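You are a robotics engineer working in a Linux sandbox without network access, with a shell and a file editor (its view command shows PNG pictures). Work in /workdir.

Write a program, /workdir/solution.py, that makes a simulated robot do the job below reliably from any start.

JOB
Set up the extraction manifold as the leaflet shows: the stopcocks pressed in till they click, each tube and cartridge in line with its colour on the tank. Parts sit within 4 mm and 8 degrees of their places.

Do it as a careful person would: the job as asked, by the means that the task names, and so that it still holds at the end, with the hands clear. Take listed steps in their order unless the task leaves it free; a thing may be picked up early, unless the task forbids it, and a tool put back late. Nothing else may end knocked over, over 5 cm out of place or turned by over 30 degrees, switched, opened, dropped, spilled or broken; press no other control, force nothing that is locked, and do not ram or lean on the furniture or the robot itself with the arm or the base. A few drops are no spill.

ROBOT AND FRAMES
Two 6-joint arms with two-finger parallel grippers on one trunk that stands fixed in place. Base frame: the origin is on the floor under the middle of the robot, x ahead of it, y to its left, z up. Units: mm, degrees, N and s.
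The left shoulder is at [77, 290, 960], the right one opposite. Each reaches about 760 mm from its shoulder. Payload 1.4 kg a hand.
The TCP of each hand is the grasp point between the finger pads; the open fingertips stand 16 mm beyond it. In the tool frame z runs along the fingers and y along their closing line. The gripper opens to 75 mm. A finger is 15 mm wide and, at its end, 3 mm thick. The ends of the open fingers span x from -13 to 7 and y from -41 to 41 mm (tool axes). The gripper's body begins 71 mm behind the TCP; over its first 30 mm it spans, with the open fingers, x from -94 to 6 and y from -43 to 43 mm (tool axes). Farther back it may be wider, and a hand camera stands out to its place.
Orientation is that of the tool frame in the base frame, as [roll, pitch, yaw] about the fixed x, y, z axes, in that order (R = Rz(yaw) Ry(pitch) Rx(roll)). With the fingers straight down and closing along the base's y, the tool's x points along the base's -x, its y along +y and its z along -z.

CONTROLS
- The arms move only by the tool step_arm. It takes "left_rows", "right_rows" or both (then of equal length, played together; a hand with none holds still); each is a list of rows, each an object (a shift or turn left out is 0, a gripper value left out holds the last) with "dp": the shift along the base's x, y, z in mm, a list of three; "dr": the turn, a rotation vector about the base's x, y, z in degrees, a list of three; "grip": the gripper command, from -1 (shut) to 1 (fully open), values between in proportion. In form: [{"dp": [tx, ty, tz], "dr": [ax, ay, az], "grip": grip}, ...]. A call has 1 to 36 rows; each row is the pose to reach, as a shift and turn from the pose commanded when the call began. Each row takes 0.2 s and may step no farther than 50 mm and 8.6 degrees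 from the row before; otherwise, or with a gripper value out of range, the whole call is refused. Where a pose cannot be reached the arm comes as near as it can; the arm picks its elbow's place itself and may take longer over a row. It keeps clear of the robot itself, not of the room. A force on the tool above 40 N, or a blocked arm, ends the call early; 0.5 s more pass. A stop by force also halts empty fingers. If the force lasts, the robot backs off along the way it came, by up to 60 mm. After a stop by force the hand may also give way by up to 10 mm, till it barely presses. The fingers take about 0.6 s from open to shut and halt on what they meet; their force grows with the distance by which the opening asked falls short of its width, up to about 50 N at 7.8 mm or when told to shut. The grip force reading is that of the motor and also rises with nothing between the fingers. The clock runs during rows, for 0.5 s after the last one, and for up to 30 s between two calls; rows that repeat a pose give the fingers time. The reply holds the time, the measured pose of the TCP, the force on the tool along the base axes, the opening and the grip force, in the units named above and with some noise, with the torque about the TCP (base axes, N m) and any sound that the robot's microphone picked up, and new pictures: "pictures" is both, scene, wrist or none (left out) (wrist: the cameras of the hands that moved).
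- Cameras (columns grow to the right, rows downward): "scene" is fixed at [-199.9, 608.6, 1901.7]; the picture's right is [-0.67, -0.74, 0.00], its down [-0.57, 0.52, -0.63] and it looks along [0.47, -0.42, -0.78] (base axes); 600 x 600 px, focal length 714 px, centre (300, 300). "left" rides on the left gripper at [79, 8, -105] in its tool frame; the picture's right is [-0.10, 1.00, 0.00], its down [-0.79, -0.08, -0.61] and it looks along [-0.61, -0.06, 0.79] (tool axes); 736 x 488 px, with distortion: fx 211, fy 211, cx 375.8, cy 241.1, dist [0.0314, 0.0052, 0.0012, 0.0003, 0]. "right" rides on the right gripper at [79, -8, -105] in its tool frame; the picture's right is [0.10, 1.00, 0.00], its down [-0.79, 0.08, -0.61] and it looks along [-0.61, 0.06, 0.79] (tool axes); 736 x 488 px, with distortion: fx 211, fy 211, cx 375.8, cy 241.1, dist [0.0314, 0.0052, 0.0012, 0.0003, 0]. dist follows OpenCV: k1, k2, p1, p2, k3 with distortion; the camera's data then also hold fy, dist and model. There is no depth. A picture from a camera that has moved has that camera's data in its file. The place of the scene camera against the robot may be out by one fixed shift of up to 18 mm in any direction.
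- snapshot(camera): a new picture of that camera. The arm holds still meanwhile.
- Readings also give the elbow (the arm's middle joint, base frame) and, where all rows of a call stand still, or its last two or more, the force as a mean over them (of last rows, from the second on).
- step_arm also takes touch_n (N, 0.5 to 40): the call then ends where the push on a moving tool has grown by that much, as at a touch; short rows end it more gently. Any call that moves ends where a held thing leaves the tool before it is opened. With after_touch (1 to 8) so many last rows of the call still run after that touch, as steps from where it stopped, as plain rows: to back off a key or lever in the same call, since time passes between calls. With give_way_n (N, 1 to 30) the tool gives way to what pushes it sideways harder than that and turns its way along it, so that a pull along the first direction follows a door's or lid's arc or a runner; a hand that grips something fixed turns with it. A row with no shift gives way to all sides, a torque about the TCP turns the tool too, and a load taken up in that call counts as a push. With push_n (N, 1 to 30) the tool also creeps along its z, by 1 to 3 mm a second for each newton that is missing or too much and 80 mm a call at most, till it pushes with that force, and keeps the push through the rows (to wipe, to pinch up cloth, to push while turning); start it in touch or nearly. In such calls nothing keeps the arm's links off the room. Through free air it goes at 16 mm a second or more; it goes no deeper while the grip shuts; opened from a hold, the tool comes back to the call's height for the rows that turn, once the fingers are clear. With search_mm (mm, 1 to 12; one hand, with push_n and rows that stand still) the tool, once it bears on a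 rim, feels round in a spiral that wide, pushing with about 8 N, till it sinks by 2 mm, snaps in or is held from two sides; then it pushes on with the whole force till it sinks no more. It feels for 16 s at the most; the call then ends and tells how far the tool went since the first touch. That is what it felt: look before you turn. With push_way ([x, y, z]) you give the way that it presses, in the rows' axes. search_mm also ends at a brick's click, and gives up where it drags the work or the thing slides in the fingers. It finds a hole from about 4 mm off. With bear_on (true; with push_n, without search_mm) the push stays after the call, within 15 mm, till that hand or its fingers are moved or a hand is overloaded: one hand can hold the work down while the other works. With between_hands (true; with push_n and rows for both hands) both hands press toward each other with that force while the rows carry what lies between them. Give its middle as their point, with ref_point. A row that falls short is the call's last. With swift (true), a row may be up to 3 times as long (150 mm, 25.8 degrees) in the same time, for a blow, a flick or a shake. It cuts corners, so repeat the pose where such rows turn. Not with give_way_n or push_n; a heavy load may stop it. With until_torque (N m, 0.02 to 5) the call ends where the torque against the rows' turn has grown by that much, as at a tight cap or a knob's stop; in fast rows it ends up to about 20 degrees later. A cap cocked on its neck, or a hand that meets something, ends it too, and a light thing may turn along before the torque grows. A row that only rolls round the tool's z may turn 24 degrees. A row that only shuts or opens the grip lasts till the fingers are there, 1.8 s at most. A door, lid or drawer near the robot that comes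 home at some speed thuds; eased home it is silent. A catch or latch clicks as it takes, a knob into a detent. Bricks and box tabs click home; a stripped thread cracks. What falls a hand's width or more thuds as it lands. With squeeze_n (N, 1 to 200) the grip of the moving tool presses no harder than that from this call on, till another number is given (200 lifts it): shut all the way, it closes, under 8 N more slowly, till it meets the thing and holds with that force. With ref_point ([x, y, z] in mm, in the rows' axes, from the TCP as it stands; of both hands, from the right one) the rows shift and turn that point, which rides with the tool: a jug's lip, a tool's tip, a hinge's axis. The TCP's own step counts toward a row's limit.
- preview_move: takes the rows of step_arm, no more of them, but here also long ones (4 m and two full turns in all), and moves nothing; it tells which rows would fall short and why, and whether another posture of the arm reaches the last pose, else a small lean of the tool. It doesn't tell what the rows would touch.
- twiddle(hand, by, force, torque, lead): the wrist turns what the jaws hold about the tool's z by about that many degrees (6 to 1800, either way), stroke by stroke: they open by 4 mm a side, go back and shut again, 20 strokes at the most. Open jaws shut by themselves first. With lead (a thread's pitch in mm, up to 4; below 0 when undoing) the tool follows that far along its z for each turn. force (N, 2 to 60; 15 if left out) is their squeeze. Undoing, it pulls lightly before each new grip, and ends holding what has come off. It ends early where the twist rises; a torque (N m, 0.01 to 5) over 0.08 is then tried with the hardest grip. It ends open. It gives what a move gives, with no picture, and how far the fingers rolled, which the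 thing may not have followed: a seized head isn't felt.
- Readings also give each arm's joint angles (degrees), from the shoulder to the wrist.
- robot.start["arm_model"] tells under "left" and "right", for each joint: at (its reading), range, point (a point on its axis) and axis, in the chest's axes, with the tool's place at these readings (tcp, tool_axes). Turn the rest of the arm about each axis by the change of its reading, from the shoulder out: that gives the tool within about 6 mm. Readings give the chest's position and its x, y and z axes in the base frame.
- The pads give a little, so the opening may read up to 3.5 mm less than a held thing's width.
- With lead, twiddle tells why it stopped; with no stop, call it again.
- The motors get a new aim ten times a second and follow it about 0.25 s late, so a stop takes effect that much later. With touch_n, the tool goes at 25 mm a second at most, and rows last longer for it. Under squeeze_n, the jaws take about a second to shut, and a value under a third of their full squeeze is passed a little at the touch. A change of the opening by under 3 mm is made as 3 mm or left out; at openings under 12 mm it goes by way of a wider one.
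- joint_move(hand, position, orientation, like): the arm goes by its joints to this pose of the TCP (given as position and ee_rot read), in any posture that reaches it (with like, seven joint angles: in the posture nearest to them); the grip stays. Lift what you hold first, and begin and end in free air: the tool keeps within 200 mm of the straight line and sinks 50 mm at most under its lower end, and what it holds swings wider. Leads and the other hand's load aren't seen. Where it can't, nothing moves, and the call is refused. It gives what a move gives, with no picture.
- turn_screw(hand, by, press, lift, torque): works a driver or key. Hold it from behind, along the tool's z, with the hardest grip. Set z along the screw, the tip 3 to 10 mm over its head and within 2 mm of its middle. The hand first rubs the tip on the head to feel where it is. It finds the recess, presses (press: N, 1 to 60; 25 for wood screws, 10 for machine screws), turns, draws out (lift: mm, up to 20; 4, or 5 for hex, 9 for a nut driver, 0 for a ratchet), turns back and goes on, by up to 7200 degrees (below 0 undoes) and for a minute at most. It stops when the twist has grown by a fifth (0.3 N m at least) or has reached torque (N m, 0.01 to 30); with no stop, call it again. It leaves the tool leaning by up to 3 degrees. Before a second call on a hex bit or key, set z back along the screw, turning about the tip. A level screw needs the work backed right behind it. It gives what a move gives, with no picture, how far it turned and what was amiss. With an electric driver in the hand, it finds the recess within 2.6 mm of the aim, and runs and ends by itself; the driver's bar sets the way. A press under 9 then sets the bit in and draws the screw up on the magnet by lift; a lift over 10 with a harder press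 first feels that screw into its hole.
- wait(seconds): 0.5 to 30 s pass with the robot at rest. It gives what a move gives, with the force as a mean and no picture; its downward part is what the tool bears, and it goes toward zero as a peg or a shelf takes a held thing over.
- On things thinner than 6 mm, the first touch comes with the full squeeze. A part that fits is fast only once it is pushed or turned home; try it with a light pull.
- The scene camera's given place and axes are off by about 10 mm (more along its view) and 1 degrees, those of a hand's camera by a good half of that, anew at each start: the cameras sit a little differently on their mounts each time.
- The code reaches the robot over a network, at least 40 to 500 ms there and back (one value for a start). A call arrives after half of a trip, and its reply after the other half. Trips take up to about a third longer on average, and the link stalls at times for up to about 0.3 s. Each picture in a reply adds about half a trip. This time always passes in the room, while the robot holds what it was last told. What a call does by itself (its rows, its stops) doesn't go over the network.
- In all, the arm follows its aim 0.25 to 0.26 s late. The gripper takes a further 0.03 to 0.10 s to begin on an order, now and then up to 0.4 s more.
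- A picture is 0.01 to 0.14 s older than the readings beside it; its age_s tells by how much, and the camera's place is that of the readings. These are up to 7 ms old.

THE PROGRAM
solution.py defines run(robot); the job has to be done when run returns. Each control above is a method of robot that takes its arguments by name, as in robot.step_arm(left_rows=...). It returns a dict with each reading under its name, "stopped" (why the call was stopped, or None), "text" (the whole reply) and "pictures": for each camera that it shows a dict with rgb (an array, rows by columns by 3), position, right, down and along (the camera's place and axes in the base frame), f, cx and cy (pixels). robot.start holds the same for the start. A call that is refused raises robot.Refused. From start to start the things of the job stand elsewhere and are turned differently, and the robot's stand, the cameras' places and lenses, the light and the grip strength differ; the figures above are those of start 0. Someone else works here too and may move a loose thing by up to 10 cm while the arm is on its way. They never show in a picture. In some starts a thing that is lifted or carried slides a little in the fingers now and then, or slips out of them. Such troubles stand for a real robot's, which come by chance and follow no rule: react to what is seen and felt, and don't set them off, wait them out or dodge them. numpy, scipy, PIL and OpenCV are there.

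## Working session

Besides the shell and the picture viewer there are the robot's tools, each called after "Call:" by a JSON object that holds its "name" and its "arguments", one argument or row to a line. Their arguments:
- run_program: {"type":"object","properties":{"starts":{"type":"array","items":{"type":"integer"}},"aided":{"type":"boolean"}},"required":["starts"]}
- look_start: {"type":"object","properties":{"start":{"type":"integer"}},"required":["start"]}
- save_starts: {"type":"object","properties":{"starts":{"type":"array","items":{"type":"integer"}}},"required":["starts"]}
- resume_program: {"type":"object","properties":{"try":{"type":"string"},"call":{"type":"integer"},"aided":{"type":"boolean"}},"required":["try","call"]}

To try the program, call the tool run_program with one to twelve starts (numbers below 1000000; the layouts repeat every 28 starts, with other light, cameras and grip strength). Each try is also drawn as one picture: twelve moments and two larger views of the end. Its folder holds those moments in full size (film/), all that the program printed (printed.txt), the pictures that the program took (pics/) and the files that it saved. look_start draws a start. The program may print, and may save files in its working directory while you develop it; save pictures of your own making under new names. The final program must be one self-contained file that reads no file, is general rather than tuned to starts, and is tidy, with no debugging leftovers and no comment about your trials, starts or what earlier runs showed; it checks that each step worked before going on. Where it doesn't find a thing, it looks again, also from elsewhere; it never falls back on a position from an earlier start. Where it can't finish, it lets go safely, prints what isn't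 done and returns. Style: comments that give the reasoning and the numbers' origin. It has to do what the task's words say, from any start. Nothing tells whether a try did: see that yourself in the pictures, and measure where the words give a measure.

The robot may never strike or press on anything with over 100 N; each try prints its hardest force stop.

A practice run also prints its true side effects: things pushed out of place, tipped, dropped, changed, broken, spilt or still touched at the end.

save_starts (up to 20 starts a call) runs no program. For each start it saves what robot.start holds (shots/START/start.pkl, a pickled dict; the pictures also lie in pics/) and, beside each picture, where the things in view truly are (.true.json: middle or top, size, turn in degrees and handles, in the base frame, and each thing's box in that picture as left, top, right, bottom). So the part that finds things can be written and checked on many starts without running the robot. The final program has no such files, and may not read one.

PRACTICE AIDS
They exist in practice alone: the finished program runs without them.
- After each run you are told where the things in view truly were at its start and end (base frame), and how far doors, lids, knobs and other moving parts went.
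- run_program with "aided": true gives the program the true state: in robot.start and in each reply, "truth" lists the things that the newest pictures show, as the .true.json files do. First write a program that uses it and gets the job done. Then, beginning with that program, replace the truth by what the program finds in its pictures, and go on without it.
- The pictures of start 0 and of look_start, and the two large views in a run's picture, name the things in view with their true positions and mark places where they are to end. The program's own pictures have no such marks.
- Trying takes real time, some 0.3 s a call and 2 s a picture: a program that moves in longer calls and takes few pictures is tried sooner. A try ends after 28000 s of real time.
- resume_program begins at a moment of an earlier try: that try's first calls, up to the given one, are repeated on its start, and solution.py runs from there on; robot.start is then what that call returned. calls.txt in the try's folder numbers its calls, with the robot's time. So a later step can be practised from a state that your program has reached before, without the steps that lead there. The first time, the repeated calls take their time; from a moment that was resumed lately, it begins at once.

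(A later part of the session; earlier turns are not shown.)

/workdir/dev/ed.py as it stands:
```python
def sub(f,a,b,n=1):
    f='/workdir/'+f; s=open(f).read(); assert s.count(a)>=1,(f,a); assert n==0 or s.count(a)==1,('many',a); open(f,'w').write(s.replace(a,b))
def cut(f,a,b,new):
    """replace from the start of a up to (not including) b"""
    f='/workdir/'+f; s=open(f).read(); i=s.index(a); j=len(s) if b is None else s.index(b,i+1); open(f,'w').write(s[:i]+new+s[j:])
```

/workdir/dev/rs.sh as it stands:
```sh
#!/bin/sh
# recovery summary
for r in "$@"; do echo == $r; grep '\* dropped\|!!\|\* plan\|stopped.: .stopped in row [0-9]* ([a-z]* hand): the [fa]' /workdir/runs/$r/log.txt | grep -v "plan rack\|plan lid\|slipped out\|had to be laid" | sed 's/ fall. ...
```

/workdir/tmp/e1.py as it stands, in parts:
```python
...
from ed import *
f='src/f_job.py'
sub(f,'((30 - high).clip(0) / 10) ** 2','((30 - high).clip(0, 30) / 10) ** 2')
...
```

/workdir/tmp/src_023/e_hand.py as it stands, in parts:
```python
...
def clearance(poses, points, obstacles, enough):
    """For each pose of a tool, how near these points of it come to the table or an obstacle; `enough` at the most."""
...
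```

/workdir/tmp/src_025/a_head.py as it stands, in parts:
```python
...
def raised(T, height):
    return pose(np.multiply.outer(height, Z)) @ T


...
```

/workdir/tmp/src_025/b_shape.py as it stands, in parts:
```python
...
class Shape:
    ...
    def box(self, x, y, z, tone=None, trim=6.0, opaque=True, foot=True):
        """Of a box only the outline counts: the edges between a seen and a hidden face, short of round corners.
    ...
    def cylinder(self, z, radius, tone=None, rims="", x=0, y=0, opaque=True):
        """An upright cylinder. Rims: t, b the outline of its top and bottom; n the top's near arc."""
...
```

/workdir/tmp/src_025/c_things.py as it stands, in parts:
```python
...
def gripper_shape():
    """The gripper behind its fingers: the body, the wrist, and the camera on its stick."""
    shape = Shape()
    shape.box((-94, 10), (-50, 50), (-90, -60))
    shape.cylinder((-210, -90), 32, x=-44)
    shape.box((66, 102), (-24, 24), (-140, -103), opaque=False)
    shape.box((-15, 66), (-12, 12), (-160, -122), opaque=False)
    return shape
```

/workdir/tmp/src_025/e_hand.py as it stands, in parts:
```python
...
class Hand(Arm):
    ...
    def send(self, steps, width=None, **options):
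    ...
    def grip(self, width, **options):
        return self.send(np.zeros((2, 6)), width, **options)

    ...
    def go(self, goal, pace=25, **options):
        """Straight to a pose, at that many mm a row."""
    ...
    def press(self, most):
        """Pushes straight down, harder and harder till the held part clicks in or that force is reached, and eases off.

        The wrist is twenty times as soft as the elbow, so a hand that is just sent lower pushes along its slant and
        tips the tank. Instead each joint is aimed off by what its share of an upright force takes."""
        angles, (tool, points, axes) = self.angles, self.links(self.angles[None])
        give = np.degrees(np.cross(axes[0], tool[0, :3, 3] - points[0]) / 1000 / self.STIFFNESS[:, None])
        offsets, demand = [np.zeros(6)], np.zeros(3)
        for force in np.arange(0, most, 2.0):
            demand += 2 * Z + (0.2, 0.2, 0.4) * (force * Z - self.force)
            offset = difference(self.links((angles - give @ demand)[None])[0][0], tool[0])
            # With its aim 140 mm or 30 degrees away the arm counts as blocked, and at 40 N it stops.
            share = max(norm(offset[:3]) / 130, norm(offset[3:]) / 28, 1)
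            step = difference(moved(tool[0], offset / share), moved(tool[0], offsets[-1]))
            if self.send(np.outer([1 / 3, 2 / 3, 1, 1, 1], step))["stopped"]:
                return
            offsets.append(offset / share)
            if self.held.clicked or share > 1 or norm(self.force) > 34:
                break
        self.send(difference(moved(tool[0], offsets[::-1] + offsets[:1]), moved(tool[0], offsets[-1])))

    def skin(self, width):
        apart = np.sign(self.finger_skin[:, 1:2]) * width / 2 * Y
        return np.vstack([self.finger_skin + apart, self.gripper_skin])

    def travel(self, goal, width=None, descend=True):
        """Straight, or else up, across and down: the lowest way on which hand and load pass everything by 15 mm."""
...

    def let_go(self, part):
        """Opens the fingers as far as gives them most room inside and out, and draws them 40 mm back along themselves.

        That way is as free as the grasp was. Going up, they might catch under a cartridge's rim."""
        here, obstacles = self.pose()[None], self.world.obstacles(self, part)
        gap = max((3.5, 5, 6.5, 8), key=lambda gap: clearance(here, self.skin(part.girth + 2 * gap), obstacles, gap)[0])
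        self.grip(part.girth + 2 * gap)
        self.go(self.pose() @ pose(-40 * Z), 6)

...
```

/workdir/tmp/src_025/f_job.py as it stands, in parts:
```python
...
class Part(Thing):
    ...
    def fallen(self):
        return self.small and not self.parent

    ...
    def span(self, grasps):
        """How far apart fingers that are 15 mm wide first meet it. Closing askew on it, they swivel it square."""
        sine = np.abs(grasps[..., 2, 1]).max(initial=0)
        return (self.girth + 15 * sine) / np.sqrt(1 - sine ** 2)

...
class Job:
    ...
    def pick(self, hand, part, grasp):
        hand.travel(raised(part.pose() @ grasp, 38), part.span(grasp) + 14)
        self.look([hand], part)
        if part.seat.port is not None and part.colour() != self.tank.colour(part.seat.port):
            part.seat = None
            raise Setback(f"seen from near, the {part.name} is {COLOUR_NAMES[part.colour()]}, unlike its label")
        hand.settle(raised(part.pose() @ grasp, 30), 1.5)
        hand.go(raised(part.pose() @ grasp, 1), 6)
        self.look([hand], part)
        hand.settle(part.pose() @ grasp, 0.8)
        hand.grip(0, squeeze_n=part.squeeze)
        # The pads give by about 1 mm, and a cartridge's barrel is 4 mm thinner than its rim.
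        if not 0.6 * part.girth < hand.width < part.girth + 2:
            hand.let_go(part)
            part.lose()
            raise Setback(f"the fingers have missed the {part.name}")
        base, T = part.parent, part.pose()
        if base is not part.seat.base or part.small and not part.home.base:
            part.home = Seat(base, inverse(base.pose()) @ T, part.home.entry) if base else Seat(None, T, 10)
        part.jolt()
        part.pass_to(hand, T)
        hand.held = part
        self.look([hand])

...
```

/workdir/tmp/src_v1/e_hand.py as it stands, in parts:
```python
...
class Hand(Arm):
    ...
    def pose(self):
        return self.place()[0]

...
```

```bash
cd /workdir/dev; cat ../tmp/p_a0.txt ../tmp/p_a1.txt | cut -c1-250; python - <<'E'
from ed import *
sub('src/c_things.py','''    shape.box((66, 102), (-24, 24), (-140, -103), opaque=False)
''','''    # The robot keeps its own parts apart as if they were stouter; and far from the TCP, a degree's error is 2 mm.
    shape.box((-99, -60), (-54, 54), (-100, -56), opaque=False)
    shape.cylinder((-260, -110), 46, x=-44, opaque=False)
    shape.box((66, 102), (-24, 24), (-140, -103), opaque=False)
''')
sub('src/e_hand.py','''            if self.send(np.outer([1 / 3, 2 / 3, 1, 1, 1], step))["stopped"]:
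                return
            offsets.append(offset / share)
''','''            reply = self.send(np.outer([1 / 3, 2 / 3, 1, 1, 1], step))
            if reply["stopped"]:
                return
            # An aim that the arm has not taken up must not be undone.
            if "out of reach" in reply["text"]:
                break
            offsets.append(offset / share)
''')
sub('src/e_hand.py','''    def let_go(self, part):
        """Opens the fingers as far as gives them most room inside and out, and draws them 40 mm back along themselves.

        That way is as free as the grasp was. Going up, they might catch under a cartridge's rim."""
        here, obstacles = self.pose()[None], self.world.obstacles(self, part)
        gap = max((3.5, 5, 6.5, 8), key=lambda gap: clearance(here, self.skin(part.girth + 2 * gap), obstacles, gap)[0])
        self.grip(part.girth + 2 * gap)
''','''    def opening(self, part, span, T):
        """The opening that leaves the fingers most room at T, toward that span of the part and toward all else."""
        obstacles = self.world.obstacles(self, part)
        # The table is as near with any opening.
        poses = raised(T, 3 * part.fallen())[None]
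        return span + 2 * max((3.5, 5, 6.5, 8), key=lambda gap: clearance(poses, self.skin(span + 2 * gap), obstacles, gap)[0])

    def let_go(self, part):
        """Opens the fingers and draws them 40 mm back along themselves.

        That way is as free as the grasp was. Going up, they might catch under a cartridge's rim."""
        self.grip(self.opening(part, part.girth, self.pose()))
''')
E
```

```text
 0 rR90,50 r4 s32 f3 | t5L0,60 r5 s45 | t2L40,40 r6 s45 f6 | t1L100,40 r2 s100 | s0L50,35 r6 s49 | s1R120,50 r7 s43 | s2R100,50 r7 s48 | s5R100,35 r6 s41 | c2R120,60 r7 s44 | c5R160,65 r7 s36 | c3R160,65 r7 s45 
 1 rR100,50 r3 s42 f3 | t2L30,45 r3 s42 | t5L80,40 r5 s37/11 | t4L100,40 r2 s98 | s0L50,30 r6 s41 | s1R120,50 r7 s42 | s2R100,50 r7 s43 | s5R100,35 r6 s55 | c2R130,60 r7 s43 | c5R160,65 r7 s51 | c3R160,60 r7 s47 
 2 rR120,45 r3 s-1 f3 | t5L30,45 r3 s42 | t2L80,40 r5 s48 | t1L100,40 r2 s94 | s0L60,30 r6 s43 | s1L70,40 r6 s39 | s4R110,55 r5 s31 | s5R100,40 r6 s43 | c5R140,70 r7 s37 | c2R150,70 r5 s49 | c3R160,70 r6 s51 
 3 rR110,50 r2 s29 f3 | t5L30,45 r3 s46 | t2L90,40 r7 s46 | t1L100,40 r2 s97 | s0L60,30 r6 s53 | s1L70,40 r6 s50 | s2R110,55 r5 s46 | s5R100,35 r6 s44 | c5R140,65 r7 s37 | c2R160,65 r7 s42 | c3R160,60 r7 s41 
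 4 rR100,40 r6 s38 | t5L0,55 r7 s43 | t2L40,40 r6 s50 f6 | t1L0,30 r5 s49/12 f12 | s0R110,45 r6 s42 | s1R100,45 r6 s51 | s2R100,40 r6 s47 | s5R90,30 r6 s52 | c2R120,50 r7 s42 | c5R160,55 r6 s38 | c0R160,55 r7 s46 
 5 rR90,45 r5 s36 | t5L0,55 r7 s50 | t2L40,40 r6 s55 f6 | t1L0,25 r6 s52 f12 | s0L50,30 r6 s43 | s2R110,45 r6 s45 | s3R100,45 r6 s53 | s5R90,35 r6 s54 | c5R120,55 r7 s50 | c2R160,65 r7 s52 | c3R160,60 r7 s42 
 6 rR100,55 r2 s23 f3 | t5L30,50 r3 s47 f6 | t2L80,40 r5 s35/10 | t1L100,40 r2 s80 | s0L50,35 r6 s43 | s1L70,50 r6 s42 | s2R110,55 r5 s34 | s5R100,40 r6 s46 | c2R140,70 r7 s40 | c5R160,70 r6 s39 | c3R160,65 r7 s38 
 7 rR100,50 r3 s27 f3 | t5L30,45 r3 s42 | t2L40,40 r6 s44 f6 | t1L100,40 r2 s98 | s0L50,35 r6 s47 | s1R120,55 r7 s47 | s2R100,55 r7 s49 | s5R90,40 r6 s47 | c2R130,65 r7 s47 | c5R160,70 r6 s44 | c3R160,65 r7 s39 
14 rR150,50 r2 s47 f3 | t5L30,40 r3 s38/12 | t2L80,35 r7 s58 | t1L100,40 r2 s83 | s0L60,35 r6 s47 | s1L70,50 r6 s50 | s2R130,50 r4 s37 | s5R110,30 r6 s42 | c2R150,70 r7 s49 | c5R160,65 r7 s53 | c3R160,60 r7 s56 
15 rR110,50 r2 s34 f3 | t5L30,50 r3 s43 f6 | t2L80,45 r6 s45 f6 | t1L100,40 r2 s78 | s0L50,35 r6 s47 | s1R120,55 r7 s43 | s2R100,55 r7 s42 | s5R100,35 r6 s40 | c2R130,65 r7 s43 | c5R160,65 r7 s37 | c3R160,65 r7 s50 
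16 rR90,50 r4 s30 f3 | t2L0,55 r7 s40 | t5L40,40 r6 s41 f6 | t1L10,25 r4 s55 f12 | s0L40,35 r6 s50 | s1R110,50 r7 s39 | s2R100,50 r7 s47 | s5R80,45 r6 s52 | c2R120,60 r7 s45 | c5R150,70 r5 s52 | c0L0,45 r4 s44 
17 rR110,50 r2 s22 f3 | t5L30,45 r3 s48 | t2L70,35 r6 s40/14 | t1L100,40 r2 s98 | s0L60,40 r6 s52 | s1L70,50 r6 s50 | s2R110,55 r5 s38 | s5R110,35 r6 s44 | c5R140,70 r7 s47 | c2R160,70 r6 s52 | c3R160,65 r7 s53 
18 rR110,50 r2 s32 f3 | t5L30,50 r3 s44 f6 | t2L80,45 r6 s48 f6 | t1L100,40 r2 s79 | s0L60,35 r6 s60 | s1R120,55 r7 s40 | s3R110,55 r5 s52 | s5R110,35 r6 s44 | c5R130,65 r7 s40 | c2R160,65 r7 s36 | c3R160,65 r7 s51 
19 rR110,45 r4 s37 f3 | t2L30,40 r3 s46 | t5L70,35 r6 s50 | t1L100,40 r2 s118 | s0L50,35 r6 s54 | s1R120,50 r7 s46 | s2R100,50 r7 s44 | s5R100,30 r6 s50 | c2R140,60 r7 s48 | c5R160,60 r7 s50 | c3R160,55 r7 s47 
20 rR170,55 r4 s40 f3 | t2L80,40 r2 s55 | t5L90,40 r7 s59 | t1L100,40 r2 s61 | s0L70,40 r6 s42 | s1L70,40 r6 s40 | s2L70,50 r6 s40 | s5R120,35 r6 s52 | c2L100,65 r6 s46 | c5R160,65 r7 s35 | c3R160,60 r7 s40 
21 rR100,40 r6 s39 | t2L0,55 r7 s45 | t5L40,40 r6 s48 f6 | t1L0,30 r5 s61 f12 | s0R110,45 r6 s46 | s1R110,40 r6 s40 | s2R100,40 r6 s49 | s5R90,30 r6 s48 | c2R120,50 r7 s45 | c5R160,60 r7 s50 | c3R160,55 r7 s39 
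```

```bash
cd /workdir/dev; python - <<'E'
from ed import *
cut('src/e_hand.py','''    def opening(self''','''    def let_go(''','''    def opening(self, part, span, T):
        """The opening that leaves the fingers most room at T, toward that span of the part and toward all else."""
        obstacles = self.world.obstacles(self, part)
        return span + 2 * max((3.5, 5, 6.5, 8), key=lambda gap: (
            clearance(T[None], self.skin(span + 2 * gap), obstacles, gap)[0] + gap / 4))

''')
sub('src/f_job.py','''        hand.travel(raised(part.pose() @ grasp, 38), part.span(grasp) + 14)
''','''        hand.travel(raised(part.pose() @ grasp, 38), hand.opening(part, part.span(grasp), part.pose() @ grasp))
''')
sub('src/f_job.py','''        hand.go(raised(part.pose() @ grasp, 1), 6)
''','''        # Beside a fallen part there is little room, so there the hand feels its way.
        hand.go(raised(part.pose() @ grasp, 1), 6, **({"touch_n": 12} if part.fallen() else {}))
''')
E
cd /workdir; dev/rs.sh 025_start8 025_start13 025_start10 025_start11
```

```text
== 025_start8
71 plan tube 12 left (60, 25) seat r [8. 8.];90 dropped tube 12 [436.7 119.1 796.5];102 plan tube 12 left (90, 50) seat r [1.3 5.6];144 !! RECOVERED tube;187 plan sc 15 left (60, 30) seat r [6.5 6.5];202 dropped sc 15 [424. 21.8 798.1];235 !! sc is not found;260 !! sc is not found;282 plan sc 15 left (160, 35) ('turned', -59) r [8. 8.];295 !! fingers have missed the sc;306 plan sc 15 left (-170, 35) ('turned', -89) r [6.2 8. ];312 !! sc is not where it should be;323 plan sc 15 left (-170, 40) ('turned', -89) r [5.6 8. ];339 !! fingers have missed the sc;350 plan sc 15 left (-160, 40) ('turned', -100) r [4.3 8. ];362 !! fingers have missed the sc;362 !! FAILED sc the fingers have missed the sc;363 plan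 sc 16 left (60, 35) seat r [6.3 6.5];411 plan cart 21 left (60, 45) seat r [8. 8.];427 dropped cart 21 [ 411.5 -150.4 799.5];439 plan cart 21 left (0, 105) ('lay', ([419.8, 16.6, 749.8]), -140) r [6.6 1.6];446 !! cart is not where it should be;452 plan cart 21 right (120, 55) seat r [7.8 8. ];493 !! cart is not where it should be;508 !! cart is not found;512 plan cart 21 right (0, 75) ('lay', ([419.8, 16.6, 749.8]), -140) r [1.6 7.3];545 plan cart 21 left (60, 50) seat r [3. 8.];582 !! RECOVERED cart;
== 025_start13
65 plan tube 14 left (0, 55) seat r [8. 5.3];82 dropped tube 14 [480.4 261.7 803. ];104 plan tube 14 left (0, 105) ('lay', ([438.1, 32. , 748. ]), -140) r [4.7 4.3];106 !! tube is not where it should be;112 plan tube 14 left (0, 105) ('lay', ([438.1, 32. , 748. ]), -140) r [8. 0.9];118 !! tube is not where it should be;144 !! tube is not found;170 !! tube is not found;195 !! tube is not found;195 !! FAILED tube the tube is not found;231 plan sc 15 right (100, 35) seat r [6.3 6.9];245 dropped sc 15 [487.3 -44.7 907. ];266 plan sc 15 left (-160, 50) ('turned', -119) r [-0.9 8. ];305 !! sc is not where it should be;310 plan sc 15 right (150, 40) ('turned', 0) r [6.8 8. ];319 !! fingers have missed the sc;323 plan sc 15 left (150, 60) ('lay', ([411.6, 9.8, 746.2]), -140) r [8. 3.7];330 !! sc is not where it should be;336 plan sc 15 right (150, 40) ('turned', 0) r [8. 8.];346 !! fingers have missed the sc;350 plan sc 15 left (160, 60) ('lay', ([411.6, 9.8, 746.2]), -140) r [8. 3.7];353 !! sc is not where it should be;353 !! FAILED sc the sc is not where it should be;355 plan sc 16 right (100, 35) seat r [6.3 6.9];411 plan cart 22 right (110, 40) seat r [8. 8.];429 dropped cart 22 [508.9 -45.6 924.3];442 plan cart 22 right (110, 65) seat r [2.7 8. ];476 !! RECOVERED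 cart;
== 025_start10
73 plan tube 14 left (0, 55) seat r [8. 6.3];91 dropped tube 14 [445. 39.4 810.1];122 !! tube is not found;136 !! tube is not found;150 !! tube is not found;150 !! FAILED tube the tube is not found;190 plan sc 15 right (110, 35) seat r [6.1 6.9];206 dropped sc 15 [434.2 -47.9 796.7];220 plan sc 15 left (-160, 50) ('turned', -109) r [2.1 8. ];260 !! sc sits 1.2 mm and 108.3 degrees off;260 plan sc 15 left (110, 55) ('turned', -9) r [3.4 7.5];293 !! sc sits 1.0 mm and 8.0 degrees off;293 plan sc 15 right (120, 30) seat r [7.9 7. ];334 !! RECOVERED sc;334 plan cart 22 right (110, 40) seat r [8. 8.];350 dropped cart 22 [ 439.4 -179.2 802.7];362 plan cart 22 right (0, 60) ('lay', ([419.8, -16.6, 749.8]), 140) r [5.3 7.3];392 plan cart 22 right (110, 50) seat r [2.5 8. ];425 !! RECOVERED cart;
== 025_start11
73 plan tube 14 left (30, 40) seat r [8. 3.1];91 dropped tube 14 [441.3 53.5 799.9];103 !! tube or its place is out of reach;103 !! FAILED tube the tube or its place is out of reach;139 plan sc 15 right (120, 30) seat r [6.4 7. ];177 dropped sc 15 [507.3 -43.8 859.9];185 plan sc 15 right (110, 35) seat r [8. 6.9];248 !! RECOVERED sc;248 plan cart 25 right (130, 40) seat r [8. 8.];264 dropped cart 25 [ 422.8 -183.2 805.5];276 plan cart 25 right (0, 75) ('lay', ([419.8, -36.6, 749.8]), 140) r [2. 7.3];311 plan cart 25 right (130, 50) seat r [1.5 8. ];344 !! RECOVERED cart;
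```

```bash
cd /workdir/dev; export OMP_NUM_THREADS=1 OPENBLAS_NUM_THREADS=1; (python t19.py 0 2 3 12 > ../tmp/p_b0.txt & python t19.py 14 16 20 25 > ../tmp/p_b1.txt; wait); cat ../tmp/p_a0.txt ../tmp/p_a1.txt > ../tmp/pa; cat ../tmp/p_b0.txt ../tmp/p_b1.txt | while IFS= read l; do grep -qxF "$l" ../tmp/pa && echo "same ${l:0:2}" || { echo "NEW $l"; grep "^${l:0:3}" ../tmp/pa; }; done; grep FAIL ../tmp/pa
```

```text
same  0
same  2
same  3
same 12
NEW 88s
same 14
same 16
same 20
same 25
NEW 93s
```

```bash
cd /workdir; rm -rf runs/016* runs/017* runs/018* runs/019* runs/022* runs/023*; ./mk.sh debug; cp -r src tmp/src_026; grep -n "def opening" -A6 src/e_hand.py
```

```text
1847 solution.py
140:    def opening(self, part, span, T):
141-        """The opening that leaves the fingers most room at T, toward that span of the part and toward all else."""
142-        obstacles = self.world.obstacles(self, part)
143-        return span + 2 * max((3.5, 5, 6.5, 8), key=lambda gap: (
144-            clearance(T[None], self.skin(span + 2 * gap), obstacles, gap)[0] + gap / 4))
145-
146-    def let_go(self, part):
```

Call:
{"name": "run_program", "arguments": {
  "starts": [140,141,142,143,144,145,152,154,156,160,162,165]
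}}

```text
start 140: the program ran to its end; ended at 1815 s after 1058 calls; force stops 0; side effects: none; picture: runs/026_start140/film.png
truly, at the start (base frame, mm): manifold tank middle [533.0, 38.0, 802.0], turned -81.0 degrees; manifold rack middle [570.0, -256.0, 803.0], turned -84.0 degrees; manifold lid middle [428.0, 374.0, 780.0], turned -95.0 degrees; collection tube middle [548.0, 304.0, 798.0], turned -95.0 degrees; collection tube middle [557.0, 424.0, 798.0], turned -95.0 degrees; collection tube middle [560.0, 464.0, 798.0], turned -95.0 degrees; collection tube middle [551.0, 344.0, 798.0], turned -95.0 degrees; collection tube middle [544.0, 264.0, 798.0], turned -95.0 degrees; collection tube middle [554.0, 384.0, 798.0], turned -95.0 degrees; extraction cartridge middle [459.0, -247.0, 785.0], turned -84.0 degrees; extraction cartridge middle [471.0, -367.0, 785.0], turned -84.0 degrees; extraction cartridge middle [463.0, -287.0, 785.0], turned -84.0 degrees; extraction cartridge middle [450.0, -168.0, 785.0], turned -84.0 degrees; extraction cartridge middle [454.0, -208.0, 785.0], turned -84.0 degrees; extraction cartridge middle [467.0, -327.0, 785.0], turned -84.0 degrees; stopcock middle [382.0, -175.0, 768.0], turned -84.0 degrees
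truly, at the end (base frame, mm): manifold tank middle [532.0, 38.0, 802.0], turned -81.0 degrees; manifold rack middle [543.0, 50.0, 803.0], turned -81.0 degrees; manifold lid middle [542.0, 51.0, 869.0], turned -81.0 degrees; collection tube middle [532.0, 113.0, 804.0], turned -101.0 degrees; collection tube middle [527.0, 142.0, 804.0], turned -91.0 degrees; collection tube middle [537.0, 84.0, 804.0], turned -130.0 degrees; collection tube middle [549.0, 16.0, 804.0], turned -101.0 degrees; collection tube middle [559.0, -42.0, 804.0], turned -171.0 degrees; collection tube middle [554.0, -13.0, 804.0], turned -132.0 degrees; extraction cartridge middle [527.0, 144.0, 937.0], turned -42.0 degrees; extraction cartridge middle [532.0, 114.0, 937.0], turned 0.0 degrees; extraction cartridge middle [537.0, 85.0, 937.0], turned -11.0 degrees; extraction cartridge middle [547.0, 17.0, 937.0], turned -74.0 degrees; extraction cartridge middle [552.0, -12.0, 937.0], turned -22.0 degrees; extraction cartridge middle [556.0, -42.0, 937.0], turned -6.0 degrees; stopcock middle [524.0, 143.0, 892.0], turned -82.0 degrees
586 Setback: the stopcock has not clicked
real 3566

start 141: the program ran to its end; ended at 1871 s after 1094 calls; force stops 0; side effects: none; picture: runs/026_start141/film.png
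truly, at the start (base frame, mm): manifold tank middle [529.0, 29.0, 802.0], turned -89.0 degrees; manifold rack middle [554.0, -263.0, 803.0], turned -88.0 degrees; manifold lid middle [416.0, 339.0, 780.0], turned -83.0 degrees; collection tube middle [547.0, 295.0, 798.0], turned -83.0 degrees; collection tube middle [532.0, 414.0, 798.0], turned -83.0 degrees; collection tube middle [527.0, 454.0, 798.0], turned -83.0 degrees; collection tube middle [542.0, 335.0, 798.0], turned -83.0 degrees; collection tube middle [552.0, 255.0, 798.0], turned -83.0 degrees; collection tube middle [537.0, 374.0, 798.0], turned -83.0 degrees; extraction cartridge middle [444.0, -246.0, 785.0], turned -88.0 degrees; extraction cartridge middle [447.0, -366.0, 785.0], turned -88.0 degrees; extraction cartridge middle [445.0, -286.0, 785.0], turned -88.0 degrees; extraction cartridge middle [442.0, -166.0, 785.0], turned -88.0 degrees; extraction cartridge middle [443.0, -206.0, 785.0], turned -88.0 degrees; extraction cartridge middle [446.0, -326.0, 785.0], turned -88.0 degrees; stopcock middle [373.0, -168.0, 768.0], turned -88.0 degrees
truly, at the end (base frame, mm): manifold tank middle [529.0, 29.0, 802.0], turned -89.0 degrees; manifold rack middle [541.0, 40.0, 803.0], turned -90.0 degrees; manifold lid middle [542.0, 39.0, 869.0], turned -89.0 degrees; collection tube middle [541.0, 134.0, 804.0], turned -70.0 degrees; collection tube middle [541.0, 104.0, 804.0], turned -120.0 degrees; collection tube middle [542.0, 74.0, 804.0], turned -117.0 degrees; collection tube middle [541.0, 6.0, 804.0], turned -90.0 degrees; collection tube middle [542.0, -24.0, 804.0], turned -112.0 degrees; collection tube middle [542.0, -54.0, 804.0], turned -149.0 degrees; extraction cartridge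 middle [541.0, 133.0, 937.0], turned -58.0 degrees; extraction cartridge middle [541.0, 103.0, 937.0], turned -8.0 degrees; extraction cartridge middle [542.0, 74.0, 937.0], turned -19.0 degrees; extraction cartridge middle [543.0, 6.0, 937.0], turned -78.0 degrees; extraction cartridge middle [543.0, -54.0, 937.0], turned -46.0 degrees; extraction cartridge middle [543.0, -24.0, 937.0], turned -20.0 degrees; stopcock middle [537.0, 133.0, 892.0], turned -90.0 degrees
31 Setback: the rack has slipped out of the fingers
391 Setback: the lid is not where it should be
556 Setback: the stopcock has not clicked
real 3668

start 142: the program ran to its end; ended at 2018 s after 1010 calls; force stops 0; side effects: none; picture: runs/026_start142/film.png
truly, at the start (base frame, mm): manifold tank middle [549.0, 67.0, 802.0], turned -92.0 degrees; manifold rack middle [551.0, -272.0, 803.0], turned -94.0 degrees; manifold lid middle [433.0, 365.0, 780.0], turned -91.0 degrees; collection tube middle [557.0, 303.0, 798.0], turned -91.0 degrees; collection tube middle [559.0, 423.0, 798.0], turned -91.0 degrees; collection tube middle [559.0, 463.0, 798.0], turned -91.0 degrees; collection tube middle [558.0, 343.0, 798.0], turned -91.0 degrees; collection tube middle [557.0, 263.0, 798.0], turned -91.0 degrees; collection tube middle [558.0, 383.0, 798.0], turned -91.0 degrees; extraction cartridge middle [443.0, -244.0, 785.0], turned -94.0 degrees; extraction cartridge middle [435.0, -364.0, 785.0], turned -94.0 degrees; extraction cartridge middle [440.0, -284.0, 785.0], turned -94.0 degrees; extraction cartridge middle [448.0, -164.0, 785.0], turned -94.0 degrees; extraction cartridge middle [446.0, -204.0, 785.0], turned -94.0 degrees; extraction cartridge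 middle [437.0, -324.0, 785.0], turned -94.0 degrees; stopcock middle [380.0, -159.0, 768.0], turned -94.0 degrees
truly, at the end (base frame, mm): manifold tank middle [549.0, 67.0, 802.0], turned -92.0 degrees; manifold rack middle [564.0, 76.0, 803.0], turned -92.0 degrees; manifold lid middle [563.0, 77.0, 869.0], turned -92.0 degrees; collection tube middle [566.0, 141.0, 804.0], turned -102.0 degrees; collection tube middle [567.0, 171.0, 804.0], turned -93.0 degrees; collection tube middle [565.0, 110.0, 804.0], turned -122.0 degrees; collection tube middle [563.0, 42.0, 804.0], turned -121.0 degrees; collection tube middle [561.0, -18.0, 804.0], turned -152.0 degrees; collection tube middle [561.0, 12.0, 804.0], turned -113.0 degrees; extraction cartridge middle [567.0, 171.0, 937.0], turned -33.0 degrees; extraction cartridge middle [565.0, 141.0, 937.0], turned -22.0 degrees; extraction cartridge middle [564.0, 111.0, 937.0], turned -35.0 degrees; extraction cartridge middle [562.0, 44.0, 937.0], turned -61.0 degrees; extraction cartridge middle [560.0, -17.0, 937.0], turned -43.0 degrees; extraction cartridge middle [561.0, 14.0, 937.0], turned -22.0 degrees; stopcock middle [563.0, 172.0, 892.0], turned -92.0 degrees
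601 Setback: the stopcock has not clicked
real 3818

start 143: the program ran to its end; ended at 1682 s after 996 calls; force stops 0; side effects: none; picture: runs/026_start143/film.png
truly, at the start (base frame, mm): manifold tank middle [535.0, 50.0, 802.0], turned -96.0 degrees; manifold rack middle [550.0, -246.0, 803.0], turned -91.0 degrees; manifold lid middle [409.0, 365.0, 780.0], turned -89.0 degrees; collection tube middle [535.0, 307.0, 798.0], turned -89.0 degrees; collection tube middle [533.0, 427.0, 798.0], turned -89.0 degrees; collection tube middle [533.0, 467.0, 798.0], turned -89.0 degrees; collection tube middle [535.0, 347.0, 798.0], turned -89.0 degrees; collection tube middle [536.0, 267.0, 798.0], turned -89.0 degrees; collection tube middle [534.0, 387.0, 798.0], turned -89.0 degrees; extraction cartridge middle [440.0, -225.0, 785.0], turned -91.0 degrees; extraction cartridge middle [439.0, -345.0, 785.0], turned -91.0 degrees; extraction cartridge middle [440.0, -265.0, 785.0], turned -91.0 degrees; extraction cartridge middle [441.0, -145.0, 785.0], turned -91.0 degrees; extraction cartridge middle [441.0, -185.0, 785.0], turned -91.0 degrees; extraction cartridge middle [440.0, -305.0, 785.0], turned -91.0 degrees; stopcock middle [372.0, -144.0, 768.0], turned -91.0 degrees
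truly, at the end (base frame, mm): manifold tank middle [534.0, 50.0, 802.0], turned -96.0 degrees; manifold rack middle [549.0, 59.0, 803.0], turned -96.0 degrees; manifold lid middle [549.0, 58.0, 869.0], turned -96.0 degrees; collection tube middle [555.0, 123.0, 804.0], turned -106.0 degrees; collection tube middle [559.0, 153.0, 804.0], turned -96.0 degrees; collection tube middle [553.0, 93.0, 804.0], turned -137.0 degrees; collection tube middle [546.0, 25.0, 804.0], turned -106.0 degrees; collection tube middle [540.0, -34.0, 804.0], turned -145.0 degrees; collection tube middle [543.0, -4.0, 804.0], turned -107.0 degrees; extraction cartridge middle [555.0, 123.0, 937.0], turned -36.0 degrees; extraction cartridge middle [557.0, 152.0, 937.0], turned -36.0 degrees; extraction cartridge middle [552.0, 92.0, 937.0], turned -33.0 degrees; extraction cartridge middle [546.0, 25.0, 937.0], turned -68.0 degrees; extraction cartridge middle [540.0, -35.0, 937.0], turned -47.0 degrees; extraction cartridge middle [543.0, -5.0, 937.0], turned -26.0 degrees; stopcock middle [554.0, 152.0, 892.0], turned -96.0 degrees
544 Setback: the stopcock has not clicked
real 3360

start 144: the program ran to its end; ended at 2198 s after 1188 calls; force stops 0; side effects: none; picture: runs/026_start144/film.png
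truly, at the start (base frame, mm): manifold tank middle [505.0, 6.0, 802.0], turned -81.0 degrees; manifold rack middle [615.0, -305.0, 803.0], turned -82.0 degrees; manifold lid middle [467.0, 332.0, 780.0], turned -96.0 degrees; collection tube middle [585.0, 259.0, 798.0], turned -96.0 degrees; collection tube middle [598.0, 378.0, 798.0], turned -96.0 degrees; collection tube middle [602.0, 418.0, 798.0], turned -96.0 degrees; collection tube middle [589.0, 299.0, 798.0], turned -96.0 degrees; collection tube middle [581.0, 219.0, 798.0], turned -96.0 degrees; collection tube middle [593.0, 338.0, 798.0], turned -96.0 degrees; extraction cartridge middle [504.0, -300.0, 785.0], turned -82.0 degrees; extraction cartridge middle [520.0, -419.0, 785.0], turned -82.0 degrees; extraction cartridge middle [509.0, -340.0, 785.0], turned -82.0 degrees; extraction cartridge middle [493.0, -221.0, 785.0], turned -82.0 degrees; extraction cartridge middle [498.0, -261.0, 785.0], turned -82.0 degrees; extraction cartridge middle [515.0, -380.0, 785.0], turned -82.0 degrees; stopcock middle [424.0, -231.0, 768.0], turned -82.0 degrees
truly, at the end (base frame, mm): manifold tank middle [505.0, 6.0, 802.0], turned -81.0 degrees; manifold rack middle [514.0, 18.0, 803.0], turned -81.0 degrees; manifold lid middle [515.0, 17.0, 869.0], turned -81.0 degrees; collection tube middle [504.0, 82.0, 804.0], turned -91.0 degrees; collection tube middle [500.0, 111.0, 804.0], turned -82.0 degrees; collection tube middle [509.0, 52.0, 804.0], turned -111.0 degrees; collection tube middle [520.0, -15.0, 804.0], turned -152.0 degrees; collection tube middle [529.0, -74.0, 804.0], turned -171.0 degrees; collection tube middle [524.0, -44.0, 804.0], turned -133.0 degrees; extraction cartridge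 middle [500.0, 110.0, 937.0], turned -41.0 degrees; extraction cartridge middle [505.0, 80.0, 937.0], turned 9.0 degrees; extraction cartridge middle [520.0, -17.0, 937.0], turned -50.0 degrees; extraction cartridge middle [510.0, 51.0, 937.0], turned -10.0 degrees; extraction cartridge middle [525.0, -46.0, 937.0], turned 31.0 degrees; extraction cartridge middle [373.0, -266.0, 748.0], turned -18.0 degrees; stopcock middle [496.0, 109.0, 892.0], turned -82.0 degrees
439 Setback: the stopcock has not clicked
950 Setback: the cartridge is not where it should be
984 Setback: the cartridge had to be laid elsewhere first
1042 Setback: the cartridge is not found
1050 Setback: the cartridge is not found
1058 Setback: the cartridge is not found
1066 Setback: the cartridge is not found
1076 Setback: the cartridge is not found
1121 Setback: the cartridge had to be laid elsewhere first
real 3951

start 145: the program ran to its end; ended at 2011 s after 999 calls; force stops 0; side effects: none; picture: runs/026_start145/film.png
truly, at the start (base frame, mm): manifold tank middle [513.0, 28.0, 802.0], turned -77.0 degrees; manifold rack middle [566.0, -269.0, 803.0], turned -95.0 degrees; manifold lid middle [421.0, 387.0, 780.0], turned -99.0 degrees; collection tube middle [536.0, 309.0, 798.0], turned -99.0 degrees; collection tube middle [554.0, 427.0, 798.0], turned -99.0 degrees; collection tube middle [560.0, 467.0, 798.0], turned -99.0 degrees; collection tube middle [542.0, 348.0, 798.0], turned -99.0 degrees; collection tube middle [530.0, 269.0, 798.0], turned -99.0 degrees; collection tube middle [548.0, 388.0, 798.0], turned -99.0 degrees; extraction cartridge middle [458.0, -239.0, 785.0], turned -95.0 degrees; extraction cartridge middle [447.0, -359.0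, 785.0], turned -95.0 degrees; extraction cartridge middle [455.0, -279.0, 785.0], turned -95.0 degrees; extraction cartridge middle [466.0, -159.0, 785.0], turned -95.0 degrees; extraction cartridge middle [462.0, -199.0, 785.0], turned -95.0 degrees; extraction cartridge middle [451.0, -319.0, 785.0], turned -95.0 degrees; stopcock middle [397.0, -153.0, 768.0], turned -95.0 degrees
truly, at the end (base frame, mm): manifold tank middle [513.0, 28.0, 802.0], turned -77.0 degrees; manifold rack middle [525.0, 40.0, 803.0], turned -76.0 degrees; manifold lid middle [524.0, 43.0, 869.0], turned -77.0 degrees; collection tube middle [509.0, 102.0, 804.0], turned -137.0 degrees; collection tube middle [503.0, 131.0, 804.0], turned 170.0 degrees; collection tube middle [516.0, 74.0, 804.0], turned -146.0 degrees; collection tube middle [533.0, 8.0, 804.0], turned -156.0 degrees; collection tube middle [547.0, -51.0, 804.0], turned -167.0 degrees; collection tube middle [540.0, -21.0, 804.0], turned -167.0 degrees; extraction cartridge middle [509.0, 106.0, 937.0], turned -9.0 degrees; extraction cartridge middle [503.0, 135.0, 937.0], turned -47.0 degrees; extraction cartridge middle [517.0, 76.0, 937.0], turned -25.0 degrees; extraction cartridge middle [532.0, 10.0, 937.0], turned -69.0 degrees; extraction cartridge middle [546.0, -48.0, 937.0], turned -37.0 degrees; extraction cartridge middle [539.0, -19.0, 937.0], turned 6.0 degrees; stopcock middle [499.0, 134.0, 892.0], turned -78.0 degrees
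22 Setback: the rack is not where it should be
486 Setback: the stopcock has not clicked
real 3778

start 152: the program ran to its end; ended at 1747 s after 948 calls; force stops 0; side effects: none; picture: runs/026_start152/film.png
truly, at the start (base frame, mm): manifold tank middle [548.0, 64.0, 802.0], turned -90.0 degrees; manifold rack middle [542.0, -272.0, 803.0], turned -93.0 degrees; manifold lid middle [410.0, 370.0, 780.0], turned -90.0 degrees; collection tube middle [535.0, 311.0, 798.0], turned -90.0 degrees; collection tube middle [535.0, 431.0, 798.0], turned -90.0 degrees; collection tube middle [534.0, 471.0, 798.0], turned -90.0 degrees; collection tube middle [535.0, 351.0, 798.0], turned -90.0 degrees; collection tube middle [535.0, 271.0, 798.0], turned -90.0 degrees; collection tube middle [535.0, 391.0, 798.0], turned -90.0 degrees; extraction cartridge middle [434.0, -245.0, 785.0], turned -93.0 degrees; extraction cartridge middle [427.0, -365.0, 785.0], turned -93.0 degrees; extraction cartridge middle [431.0, -285.0, 785.0], turned -93.0 degrees; extraction cartridge middle [438.0, -166.0, 785.0], turned -93.0 degrees; extraction cartridge middle [436.0, -205.0, 785.0], turned -93.0 degrees; extraction cartridge middle [429.0, -325.0, 785.0], turned -93.0 degrees; stopcock middle [369.0, -162.0, 768.0], turned -93.0 degrees
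truly, at the end (base frame, mm): manifold tank middle [548.0, 64.0, 802.0], turned -90.0 degrees; manifold rack middle [561.0, 76.0, 803.0], turned -90.0 degrees; manifold lid middle [561.0, 73.0, 869.0], turned -89.0 degrees; collection tube middle [561.0, 140.0, 804.0], turned -100.0 degrees; collection tube middle [560.0, 170.0, 804.0], turned -99.0 degrees; collection tube middle [560.0, 111.0, 804.0], turned -128.0 degrees; collection tube middle [561.0, 43.0, 804.0], turned -121.0 degrees; collection tube middle [561.0, -18.0, 804.0], turned -150.0 degrees; collection tube middle [561.0, 12.0, 804.0], turned -121.0 degrees; extraction cartridge middle [560.0, 168.0, 937.0], turned -21.0 degrees; extraction cartridge middle [560.0, 138.0, 937.0], turned -18.0 degrees; extraction cartridge middle [561.0, 107.0, 937.0], turned -38.0 degrees; extraction cartridge middle [562.0, 40.0, 937.0], turned -73.0 degrees; extraction cartridge middle [562.0, -21.0, 937.0], turned -40.0 degrees; extraction cartridge middle [562.0, 10.0, 937.0], turned -21.0 degrees; stopcock middle [556.0, 167.0, 892.0], turned -90.0 degrees
340 Setback: the lid has slipped out of the fingers
535 Setback: the stopcock has not clicked
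real 3364

start 154: the program ran to its end; ended at 1851 s after 1017 calls; force stops 0; side effects: none; picture: runs/026_start154/film.png
truly, at the start (base frame, mm): manifold tank middle [522.0, 55.0, 802.0], turned -108.0 degrees; manifold rack middle [595.0, -240.0, 803.0], turned -86.0 degrees; manifold lid middle [471.0, 378.0, 780.0], turned -95.0 degrees; collection tube middle [590.0, 307.0, 798.0], turned -95.0 degrees; collection tube middle [601.0, 427.0, 798.0], turned -95.0 degrees; collection tube middle [604.0, 467.0, 798.0], turned -95.0 degrees; collection tube middle [593.0, 347.0, 798.0], turned -95.0 degrees; collection tube middle [586.0, 268.0, 798.0], turned -95.0 degrees; collection tube middle [597.0, 387.0, 798.0], turned -95.0 degrees; extraction cartridge middle [484.0, -228.0, 785.0], turned -86.0 degrees; extraction cartridge middle [492.0, -348.0, 785.0], turned -86.0 degrees; extraction cartridge middle [486.0, -268.0, 785.0], turned -86.0 degrees; extraction cartridge middle [478.0, -148.0, 785.0], turned -86.0 degrees; extraction cartridge middle [481.0, -188.0, 785.0], turned -86.0 degrees; extraction cartridge middle [489.0, -308.0, 785.0], turned -86.0 degrees; stopcock middle [409.0, -153.0, 768.0], turned -86.0 degrees
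truly, at the end (base frame, mm): manifold tank middle [522.0, 55.0, 802.0], turned -108.0 degrees; manifold rack middle [540.0, 62.0, 803.0], turned -108.0 degrees; manifold lid middle [538.0, 61.0, 869.0], turned -108.0 degrees; collection tube middle [560.0, 123.0, 804.0], turned -129.0 degrees; collection tube middle [568.0, 151.0, 804.0], turned -118.0 degrees; collection tube middle [551.0, 94.0, 804.0], turned -139.0 degrees; collection tube middle [530.0, 29.0, 804.0], turned -129.0 degrees; collection tube middle [512.0, -28.0, 804.0], turned -168.0 degrees; collection tube middle [520.0, 1.0, 804.0], turned -128.0 degrees; extraction cartridge middle [566.0, 151.0, 937.0], turned -56.0 degrees; extraction cartridge middle [558.0, 122.0, 937.0], turned -28.0 degrees; extraction cartridge middle [548.0, 94.0, 937.0], turned -39.0 degrees; extraction cartridge middle [528.0, 29.0, 937.0], turned -69.0 degrees; extraction cartridge middle [510.0, -29.0, 937.0], turned -54.0 degrees; extraction cartridge middle [519.0, 0.0, 937.0], turned -27.0 degrees; stopcock middle [563.0, 152.0, 892.0], turned -107.0 degrees
35 Setback: the rack has slipped out of the fingers
real 3539

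start 156: the program ran to its end; ended at 1989 s after 1058 calls; force stops 0; side effects: none; picture: runs/026_start156/film.png
truly, at the start (base frame, mm): manifold tank middle [541.0, 50.0, 802.0], turned -71.0 degrees; manifold rack middle [558.0, -268.0, 803.0], turned -84.0 degrees; manifold lid middle [416.0, 358.0, 780.0], turned -86.0 degrees; collection tube middle [545.0, 307.0, 798.0], turned -86.0 degrees; collection tube middle [537.0, 426.0, 798.0], turned -86.0 degrees; collection tube middle [534.0, 466.0, 798.0], turned -86.0 degrees; collection tube middle [542.0, 347.0, 798.0], turned -86.0 degrees; collection tube middle [548.0, 267.0, 798.0], turned -86.0 degrees; collection tube middle [539.0, 386.0, 798.0], turned -86.0 degrees; extraction cartridge middle [447.0, -261.0, 785.0], turned -84.0 degrees; extraction cartridge middle [460.0, -380.0, 785.0], turned -84.0 degrees; extraction cartridge middle [451.0, -300.0, 785.0], turned -84.0 degrees; extraction cartridge middle [438.0, -181.0, 785.0], turned -84.0 degrees; extraction cartridge middle [442.0, -221.0, 785.0], turned -84.0 degrees; extraction cartridge middle [456.0, -340.0, 785.0], turned -84.0 degrees; stopcock middle [370.0, -189.0, 768.0], turned -84.0 degrees
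truly, at the end (base frame, mm): manifold tank middle [540.0, 50.0, 802.0], turned -71.0 degrees; manifold rack middle [551.0, 64.0, 803.0], turned -71.0 degrees; manifold lid middle [549.0, 66.0, 869.0], turned -71.0 degrees; collection tube middle [531.0, 125.0, 804.0], turned -121.0 degrees; collection tube middle [521.0, 154.0, 804.0], turned -162.0 degrees; collection tube middle [541.0, 96.0, 804.0], turned -133.0 degrees; collection tube middle [562.0, 32.0, 804.0], turned -131.0 degrees; collection tube middle [571.0, 3.0, 804.0], turned -121.0 degrees; collection tube middle [581.0, -25.0, 804.0], turned -173.0 degrees; extraction cartridge middle [519.0, 155.0, 937.0], turned -42.0 degrees; extraction cartridge middle [528.0, 127.0, 937.0], turned 4.0 degrees; extraction cartridge middle [560.0, 34.0, 937.0], turned -50.0 degrees; extraction cartridge middle [538.0, 98.0, 937.0], turned -94.0 degrees; extraction cartridge middle [569.0, 6.0, 937.0], turned -72.0 degrees; extraction cartridge middle [579.0, -23.0, 937.0], turned -47.0 degrees; stopcock middle [515.0, 154.0, 892.0], turned -72.0 degrees
492 Setback: the stopcock has not clicked
675 Setback: the stopcock has not clicked
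real 3794

start 160: the program ran to its end; ended at 1589 s after 914 calls; force stops 0; side effects: none; picture: runs/026_start160/film.png
truly, at the start (base frame, mm): manifold tank middle [551.0, 49.0, 802.0], turned -114.0 degrees; manifold rack middle [548.0, -282.0, 803.0], turned -97.0 degrees; manifold lid middle [416.0, 359.0, 780.0], turned -86.0 degrees; collection tube middle [545.0, 308.0, 798.0], turned -86.0 degrees; collection tube middle [537.0, 427.0, 798.0], turned -86.0 degrees; collection tube middle [534.0, 467.0, 798.0], turned -86.0 degrees; collection tube middle [542.0, 347.0, 798.0], turned -86.0 degrees; collection tube middle [547.0, 268.0, 798.0], turned -86.0 degrees; collection tube middle [539.0, 387.0, 798.0], turned -86.0 degrees; extraction cartridge middle [441.0, -249.0, 785.0], turned -97.0 degrees; extraction cartridge middle [428.0, -368.0, 785.0], turned -97.0 degrees; extraction cartridge middle [437.0, -289.0, 785.0], turned -97.0 degrees; extraction cartridge middle [451.0, -170.0, 785.0], turned -97.0 degrees; extraction cartridge middle [446.0, -209.0, 785.0], turned -97.0 degrees; extraction cartridge middle [432.0, -328.0, 785.0], turned -97.0 degrees; stopcock middle [382.0, -162.0, 768.0], turned -97.0 degrees
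truly, at the end (base frame, mm): manifold tank middle [551.0, 49.0, 802.0], turned -114.0 degrees; manifold rack middle [567.0, 53.0, 803.0], turned -114.0 degrees; manifold lid middle [569.0, 53.0, 869.0], turned -114.0 degrees; collection tube middle [592.0, 111.0, 804.0], turned -114.0 degrees; collection tube middle [606.0, 139.0, 804.0], turned -115.0 degrees; collection tube middle [580.0, 84.0, 804.0], turned -135.0 degrees; collection tube middle [552.0, 22.0, 804.0], turned -114.0 degrees; collection tube middle [540.0, -5.0, 804.0], turned -106.0 degrees; collection tube middle [527.0, -33.0, 804.0], turned -135.0 degrees; extraction cartridge middle [594.0, 112.0, 937.0], turned -55.0 degrees; extraction cartridge middle [606.0, 139.0, 937.0], turned -72.0 degrees; extraction cartridge middle [583.0, 84.0, 937.0], turned -53.0 degrees; extraction cartridge middle [555.0, 22.0, 937.0], turned -67.0 degrees; extraction cartridge middle [531.0, -33.0, 937.0], turned -65.0 degrees; extraction cartridge middle [543.0, -5.0, 937.0], turned -44.0 degrees; stopcock middle [603.0, 141.0, 892.0], turned -115.0 degrees
real 3175

start 162: the program ran to its end; ended at 1950 s after 1012 calls; force stops 0; side effects: none; picture: runs/026_start162/film.png
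truly, at the start (base frame, mm): manifold tank middle [516.0, 57.0, 802.0], turned -90.0 degrees; manifold rack middle [622.0, -242.0, 803.0], turned -89.0 degrees; manifold lid middle [461.0, 376.0, 780.0], turned -94.0 degrees; collection tube middle [582.0, 307.0, 798.0], turned -94.0 degrees; collection tube middle [590.0, 427.0, 798.0], turned -94.0 degrees; collection tube middle [593.0, 467.0, 798.0], turned -94.0 degrees; collection tube middle [585.0, 347.0, 798.0], turned -94.0 degrees; collection tube middle [579.0, 267.0, 798.0], turned -94.0 degrees; collection tube middle [588.0, 387.0, 798.0], turned -94.0 degrees; extraction cartridge middle [512.0, -225.0, 785.0], turned -89.0 degrees; extraction cartridge middle [514.0, -345.0, 785.0], turned -89.0 degrees; extraction cartridge middle [513.0, -265.0, 785.0], turned -89.0 degrees; extraction cartridge middle [510.0, -145.0, 785.0], turned -89.0 degrees; extraction cartridge middle [511.0, -185.0, 785.0], turned -89.0 degrees; extraction cartridge middle [514.0, -305.0, 785.0], turned -89.0 degrees; stopcock middle [441.0, -146.0, 768.0], turned -89.0 degrees
truly, at the end (base frame, mm): manifold tank middle [515.0, 57.0, 802.0], turned -89.0 degrees; manifold rack middle [528.0, 68.0, 803.0], turned -89.0 degrees; manifold lid middle [527.0, 67.0, 869.0], turned -89.0 degrees; collection tube middle [528.0, 132.0, 804.0], turned -100.0 degrees; collection tube middle [527.0, 162.0, 804.0], turned -99.0 degrees; collection tube middle [529.0, 102.0, 804.0], turned -129.0 degrees; collection tube middle [529.0, 34.0, 804.0], turned -121.0 degrees; collection tube middle [530.0, -26.0, 804.0], turned -180.0 degrees; collection tube middle [529.0, 4.0, 804.0], turned -119.0 degrees; extraction cartridge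 middle [526.0, 131.0, 937.0], turned -29.0 degrees; extraction cartridge middle [526.0, 160.0, 937.0], turned -38.0 degrees; extraction cartridge middle [527.0, 100.0, 937.0], turned -14.0 degrees; extraction cartridge middle [528.0, 32.0, 937.0], turned -61.0 degrees; extraction cartridge middle [528.0, -27.0, 937.0], turned -36.0 degrees; extraction cartridge middle [528.0, 3.0, 937.0], turned -19.0 degrees; stopcock middle [522.0, 161.0, 892.0], turned -90.0 degrees
505 Setback: the stopcock has not clicked
real 3724

start 165: the program ran to its end; ended at 1651 s after 1016 calls; force stops 0; side effects: none; picture: runs/026_start165/film.png
truly, at the start (base frame, mm): manifold tank middle [516.0, 60.0, 802.0], turned -87.0 degrees; manifold rack middle [610.0, -264.0, 803.0], turned -97.0 degrees; manifold lid middle [463.0, 379.0, 780.0], turned -102.0 degrees; collection tube middle [574.0, 295.0, 798.0], turned -102.0 degrees; collection tube middle [598.0, 412.0, 798.0], turned -102.0 degrees; collection tube middle [606.0, 451.0, 798.0], turned -102.0 degrees; collection tube middle [582.0, 334.0, 798.0], turned -102.0 degrees; collection tube middle [565.0, 255.0, 798.0], turned -102.0 degrees; collection tube middle [590.0, 373.0, 798.0], turned -102.0 degrees; extraction cartridge middle [503.0, -231.0, 785.0], turned -97.0 degrees; extraction cartridge middle [489.0, -350.0, 785.0], turned -97.0 degrees; extraction cartridge middle [498.0, -271.0, 785.0], turned -97.0 degrees; extraction cartridge middle [512.0, -152.0, 785.0], turned -97.0 degrees; extraction cartridge middle [507.0, -191.0, 785.0], turned -97.0 degrees; extraction cartridge middle [494.0, -311.0, 785.0], turned -97.0 degrees; stopcock middle [443.0, -144.0, 768.0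], turned -97.0 degrees
truly, at the end (base frame, mm): manifold tank middle [515.0, 60.0, 802.0], turned -87.0 degrees; manifold rack middle [527.0, 71.0, 803.0], turned -87.0 degrees; manifold lid middle [528.0, 71.0, 869.0], turned -88.0 degrees; collection tube middle [523.0, 134.0, 804.0], turned -107.0 degrees; collection tube middle [521.0, 164.0, 804.0], turned -97.0 degrees; collection tube middle [525.0, 105.0, 804.0], turned -128.0 degrees; collection tube middle [529.0, 37.0, 804.0], turned -127.0 degrees; collection tube middle [532.0, -23.0, 804.0], turned 172.0 degrees; collection tube middle [531.0, 6.0, 804.0], turned -127.0 degrees; extraction cartridge middle [525.0, 135.0, 937.0], turned -25.0 degrees; extraction cartridge middle [523.0, 165.0, 937.0], turned -48.0 degrees; extraction cartridge middle [526.0, 105.0, 937.0], turned -28.0 degrees; extraction cartridge middle [529.0, 37.0, 937.0], turned -68.0 degrees; extraction cartridge middle [531.0, -23.0, 937.0], turned -39.0 degrees; extraction cartridge middle [530.0, 7.0, 937.0], turned -19.0 degrees; stopcock middle [520.0, 165.0, 892.0], turned -89.0 degrees
474 Setback: the stopcock has not clicked
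567 Setback: the stopcock has not clicked
real 3386
```

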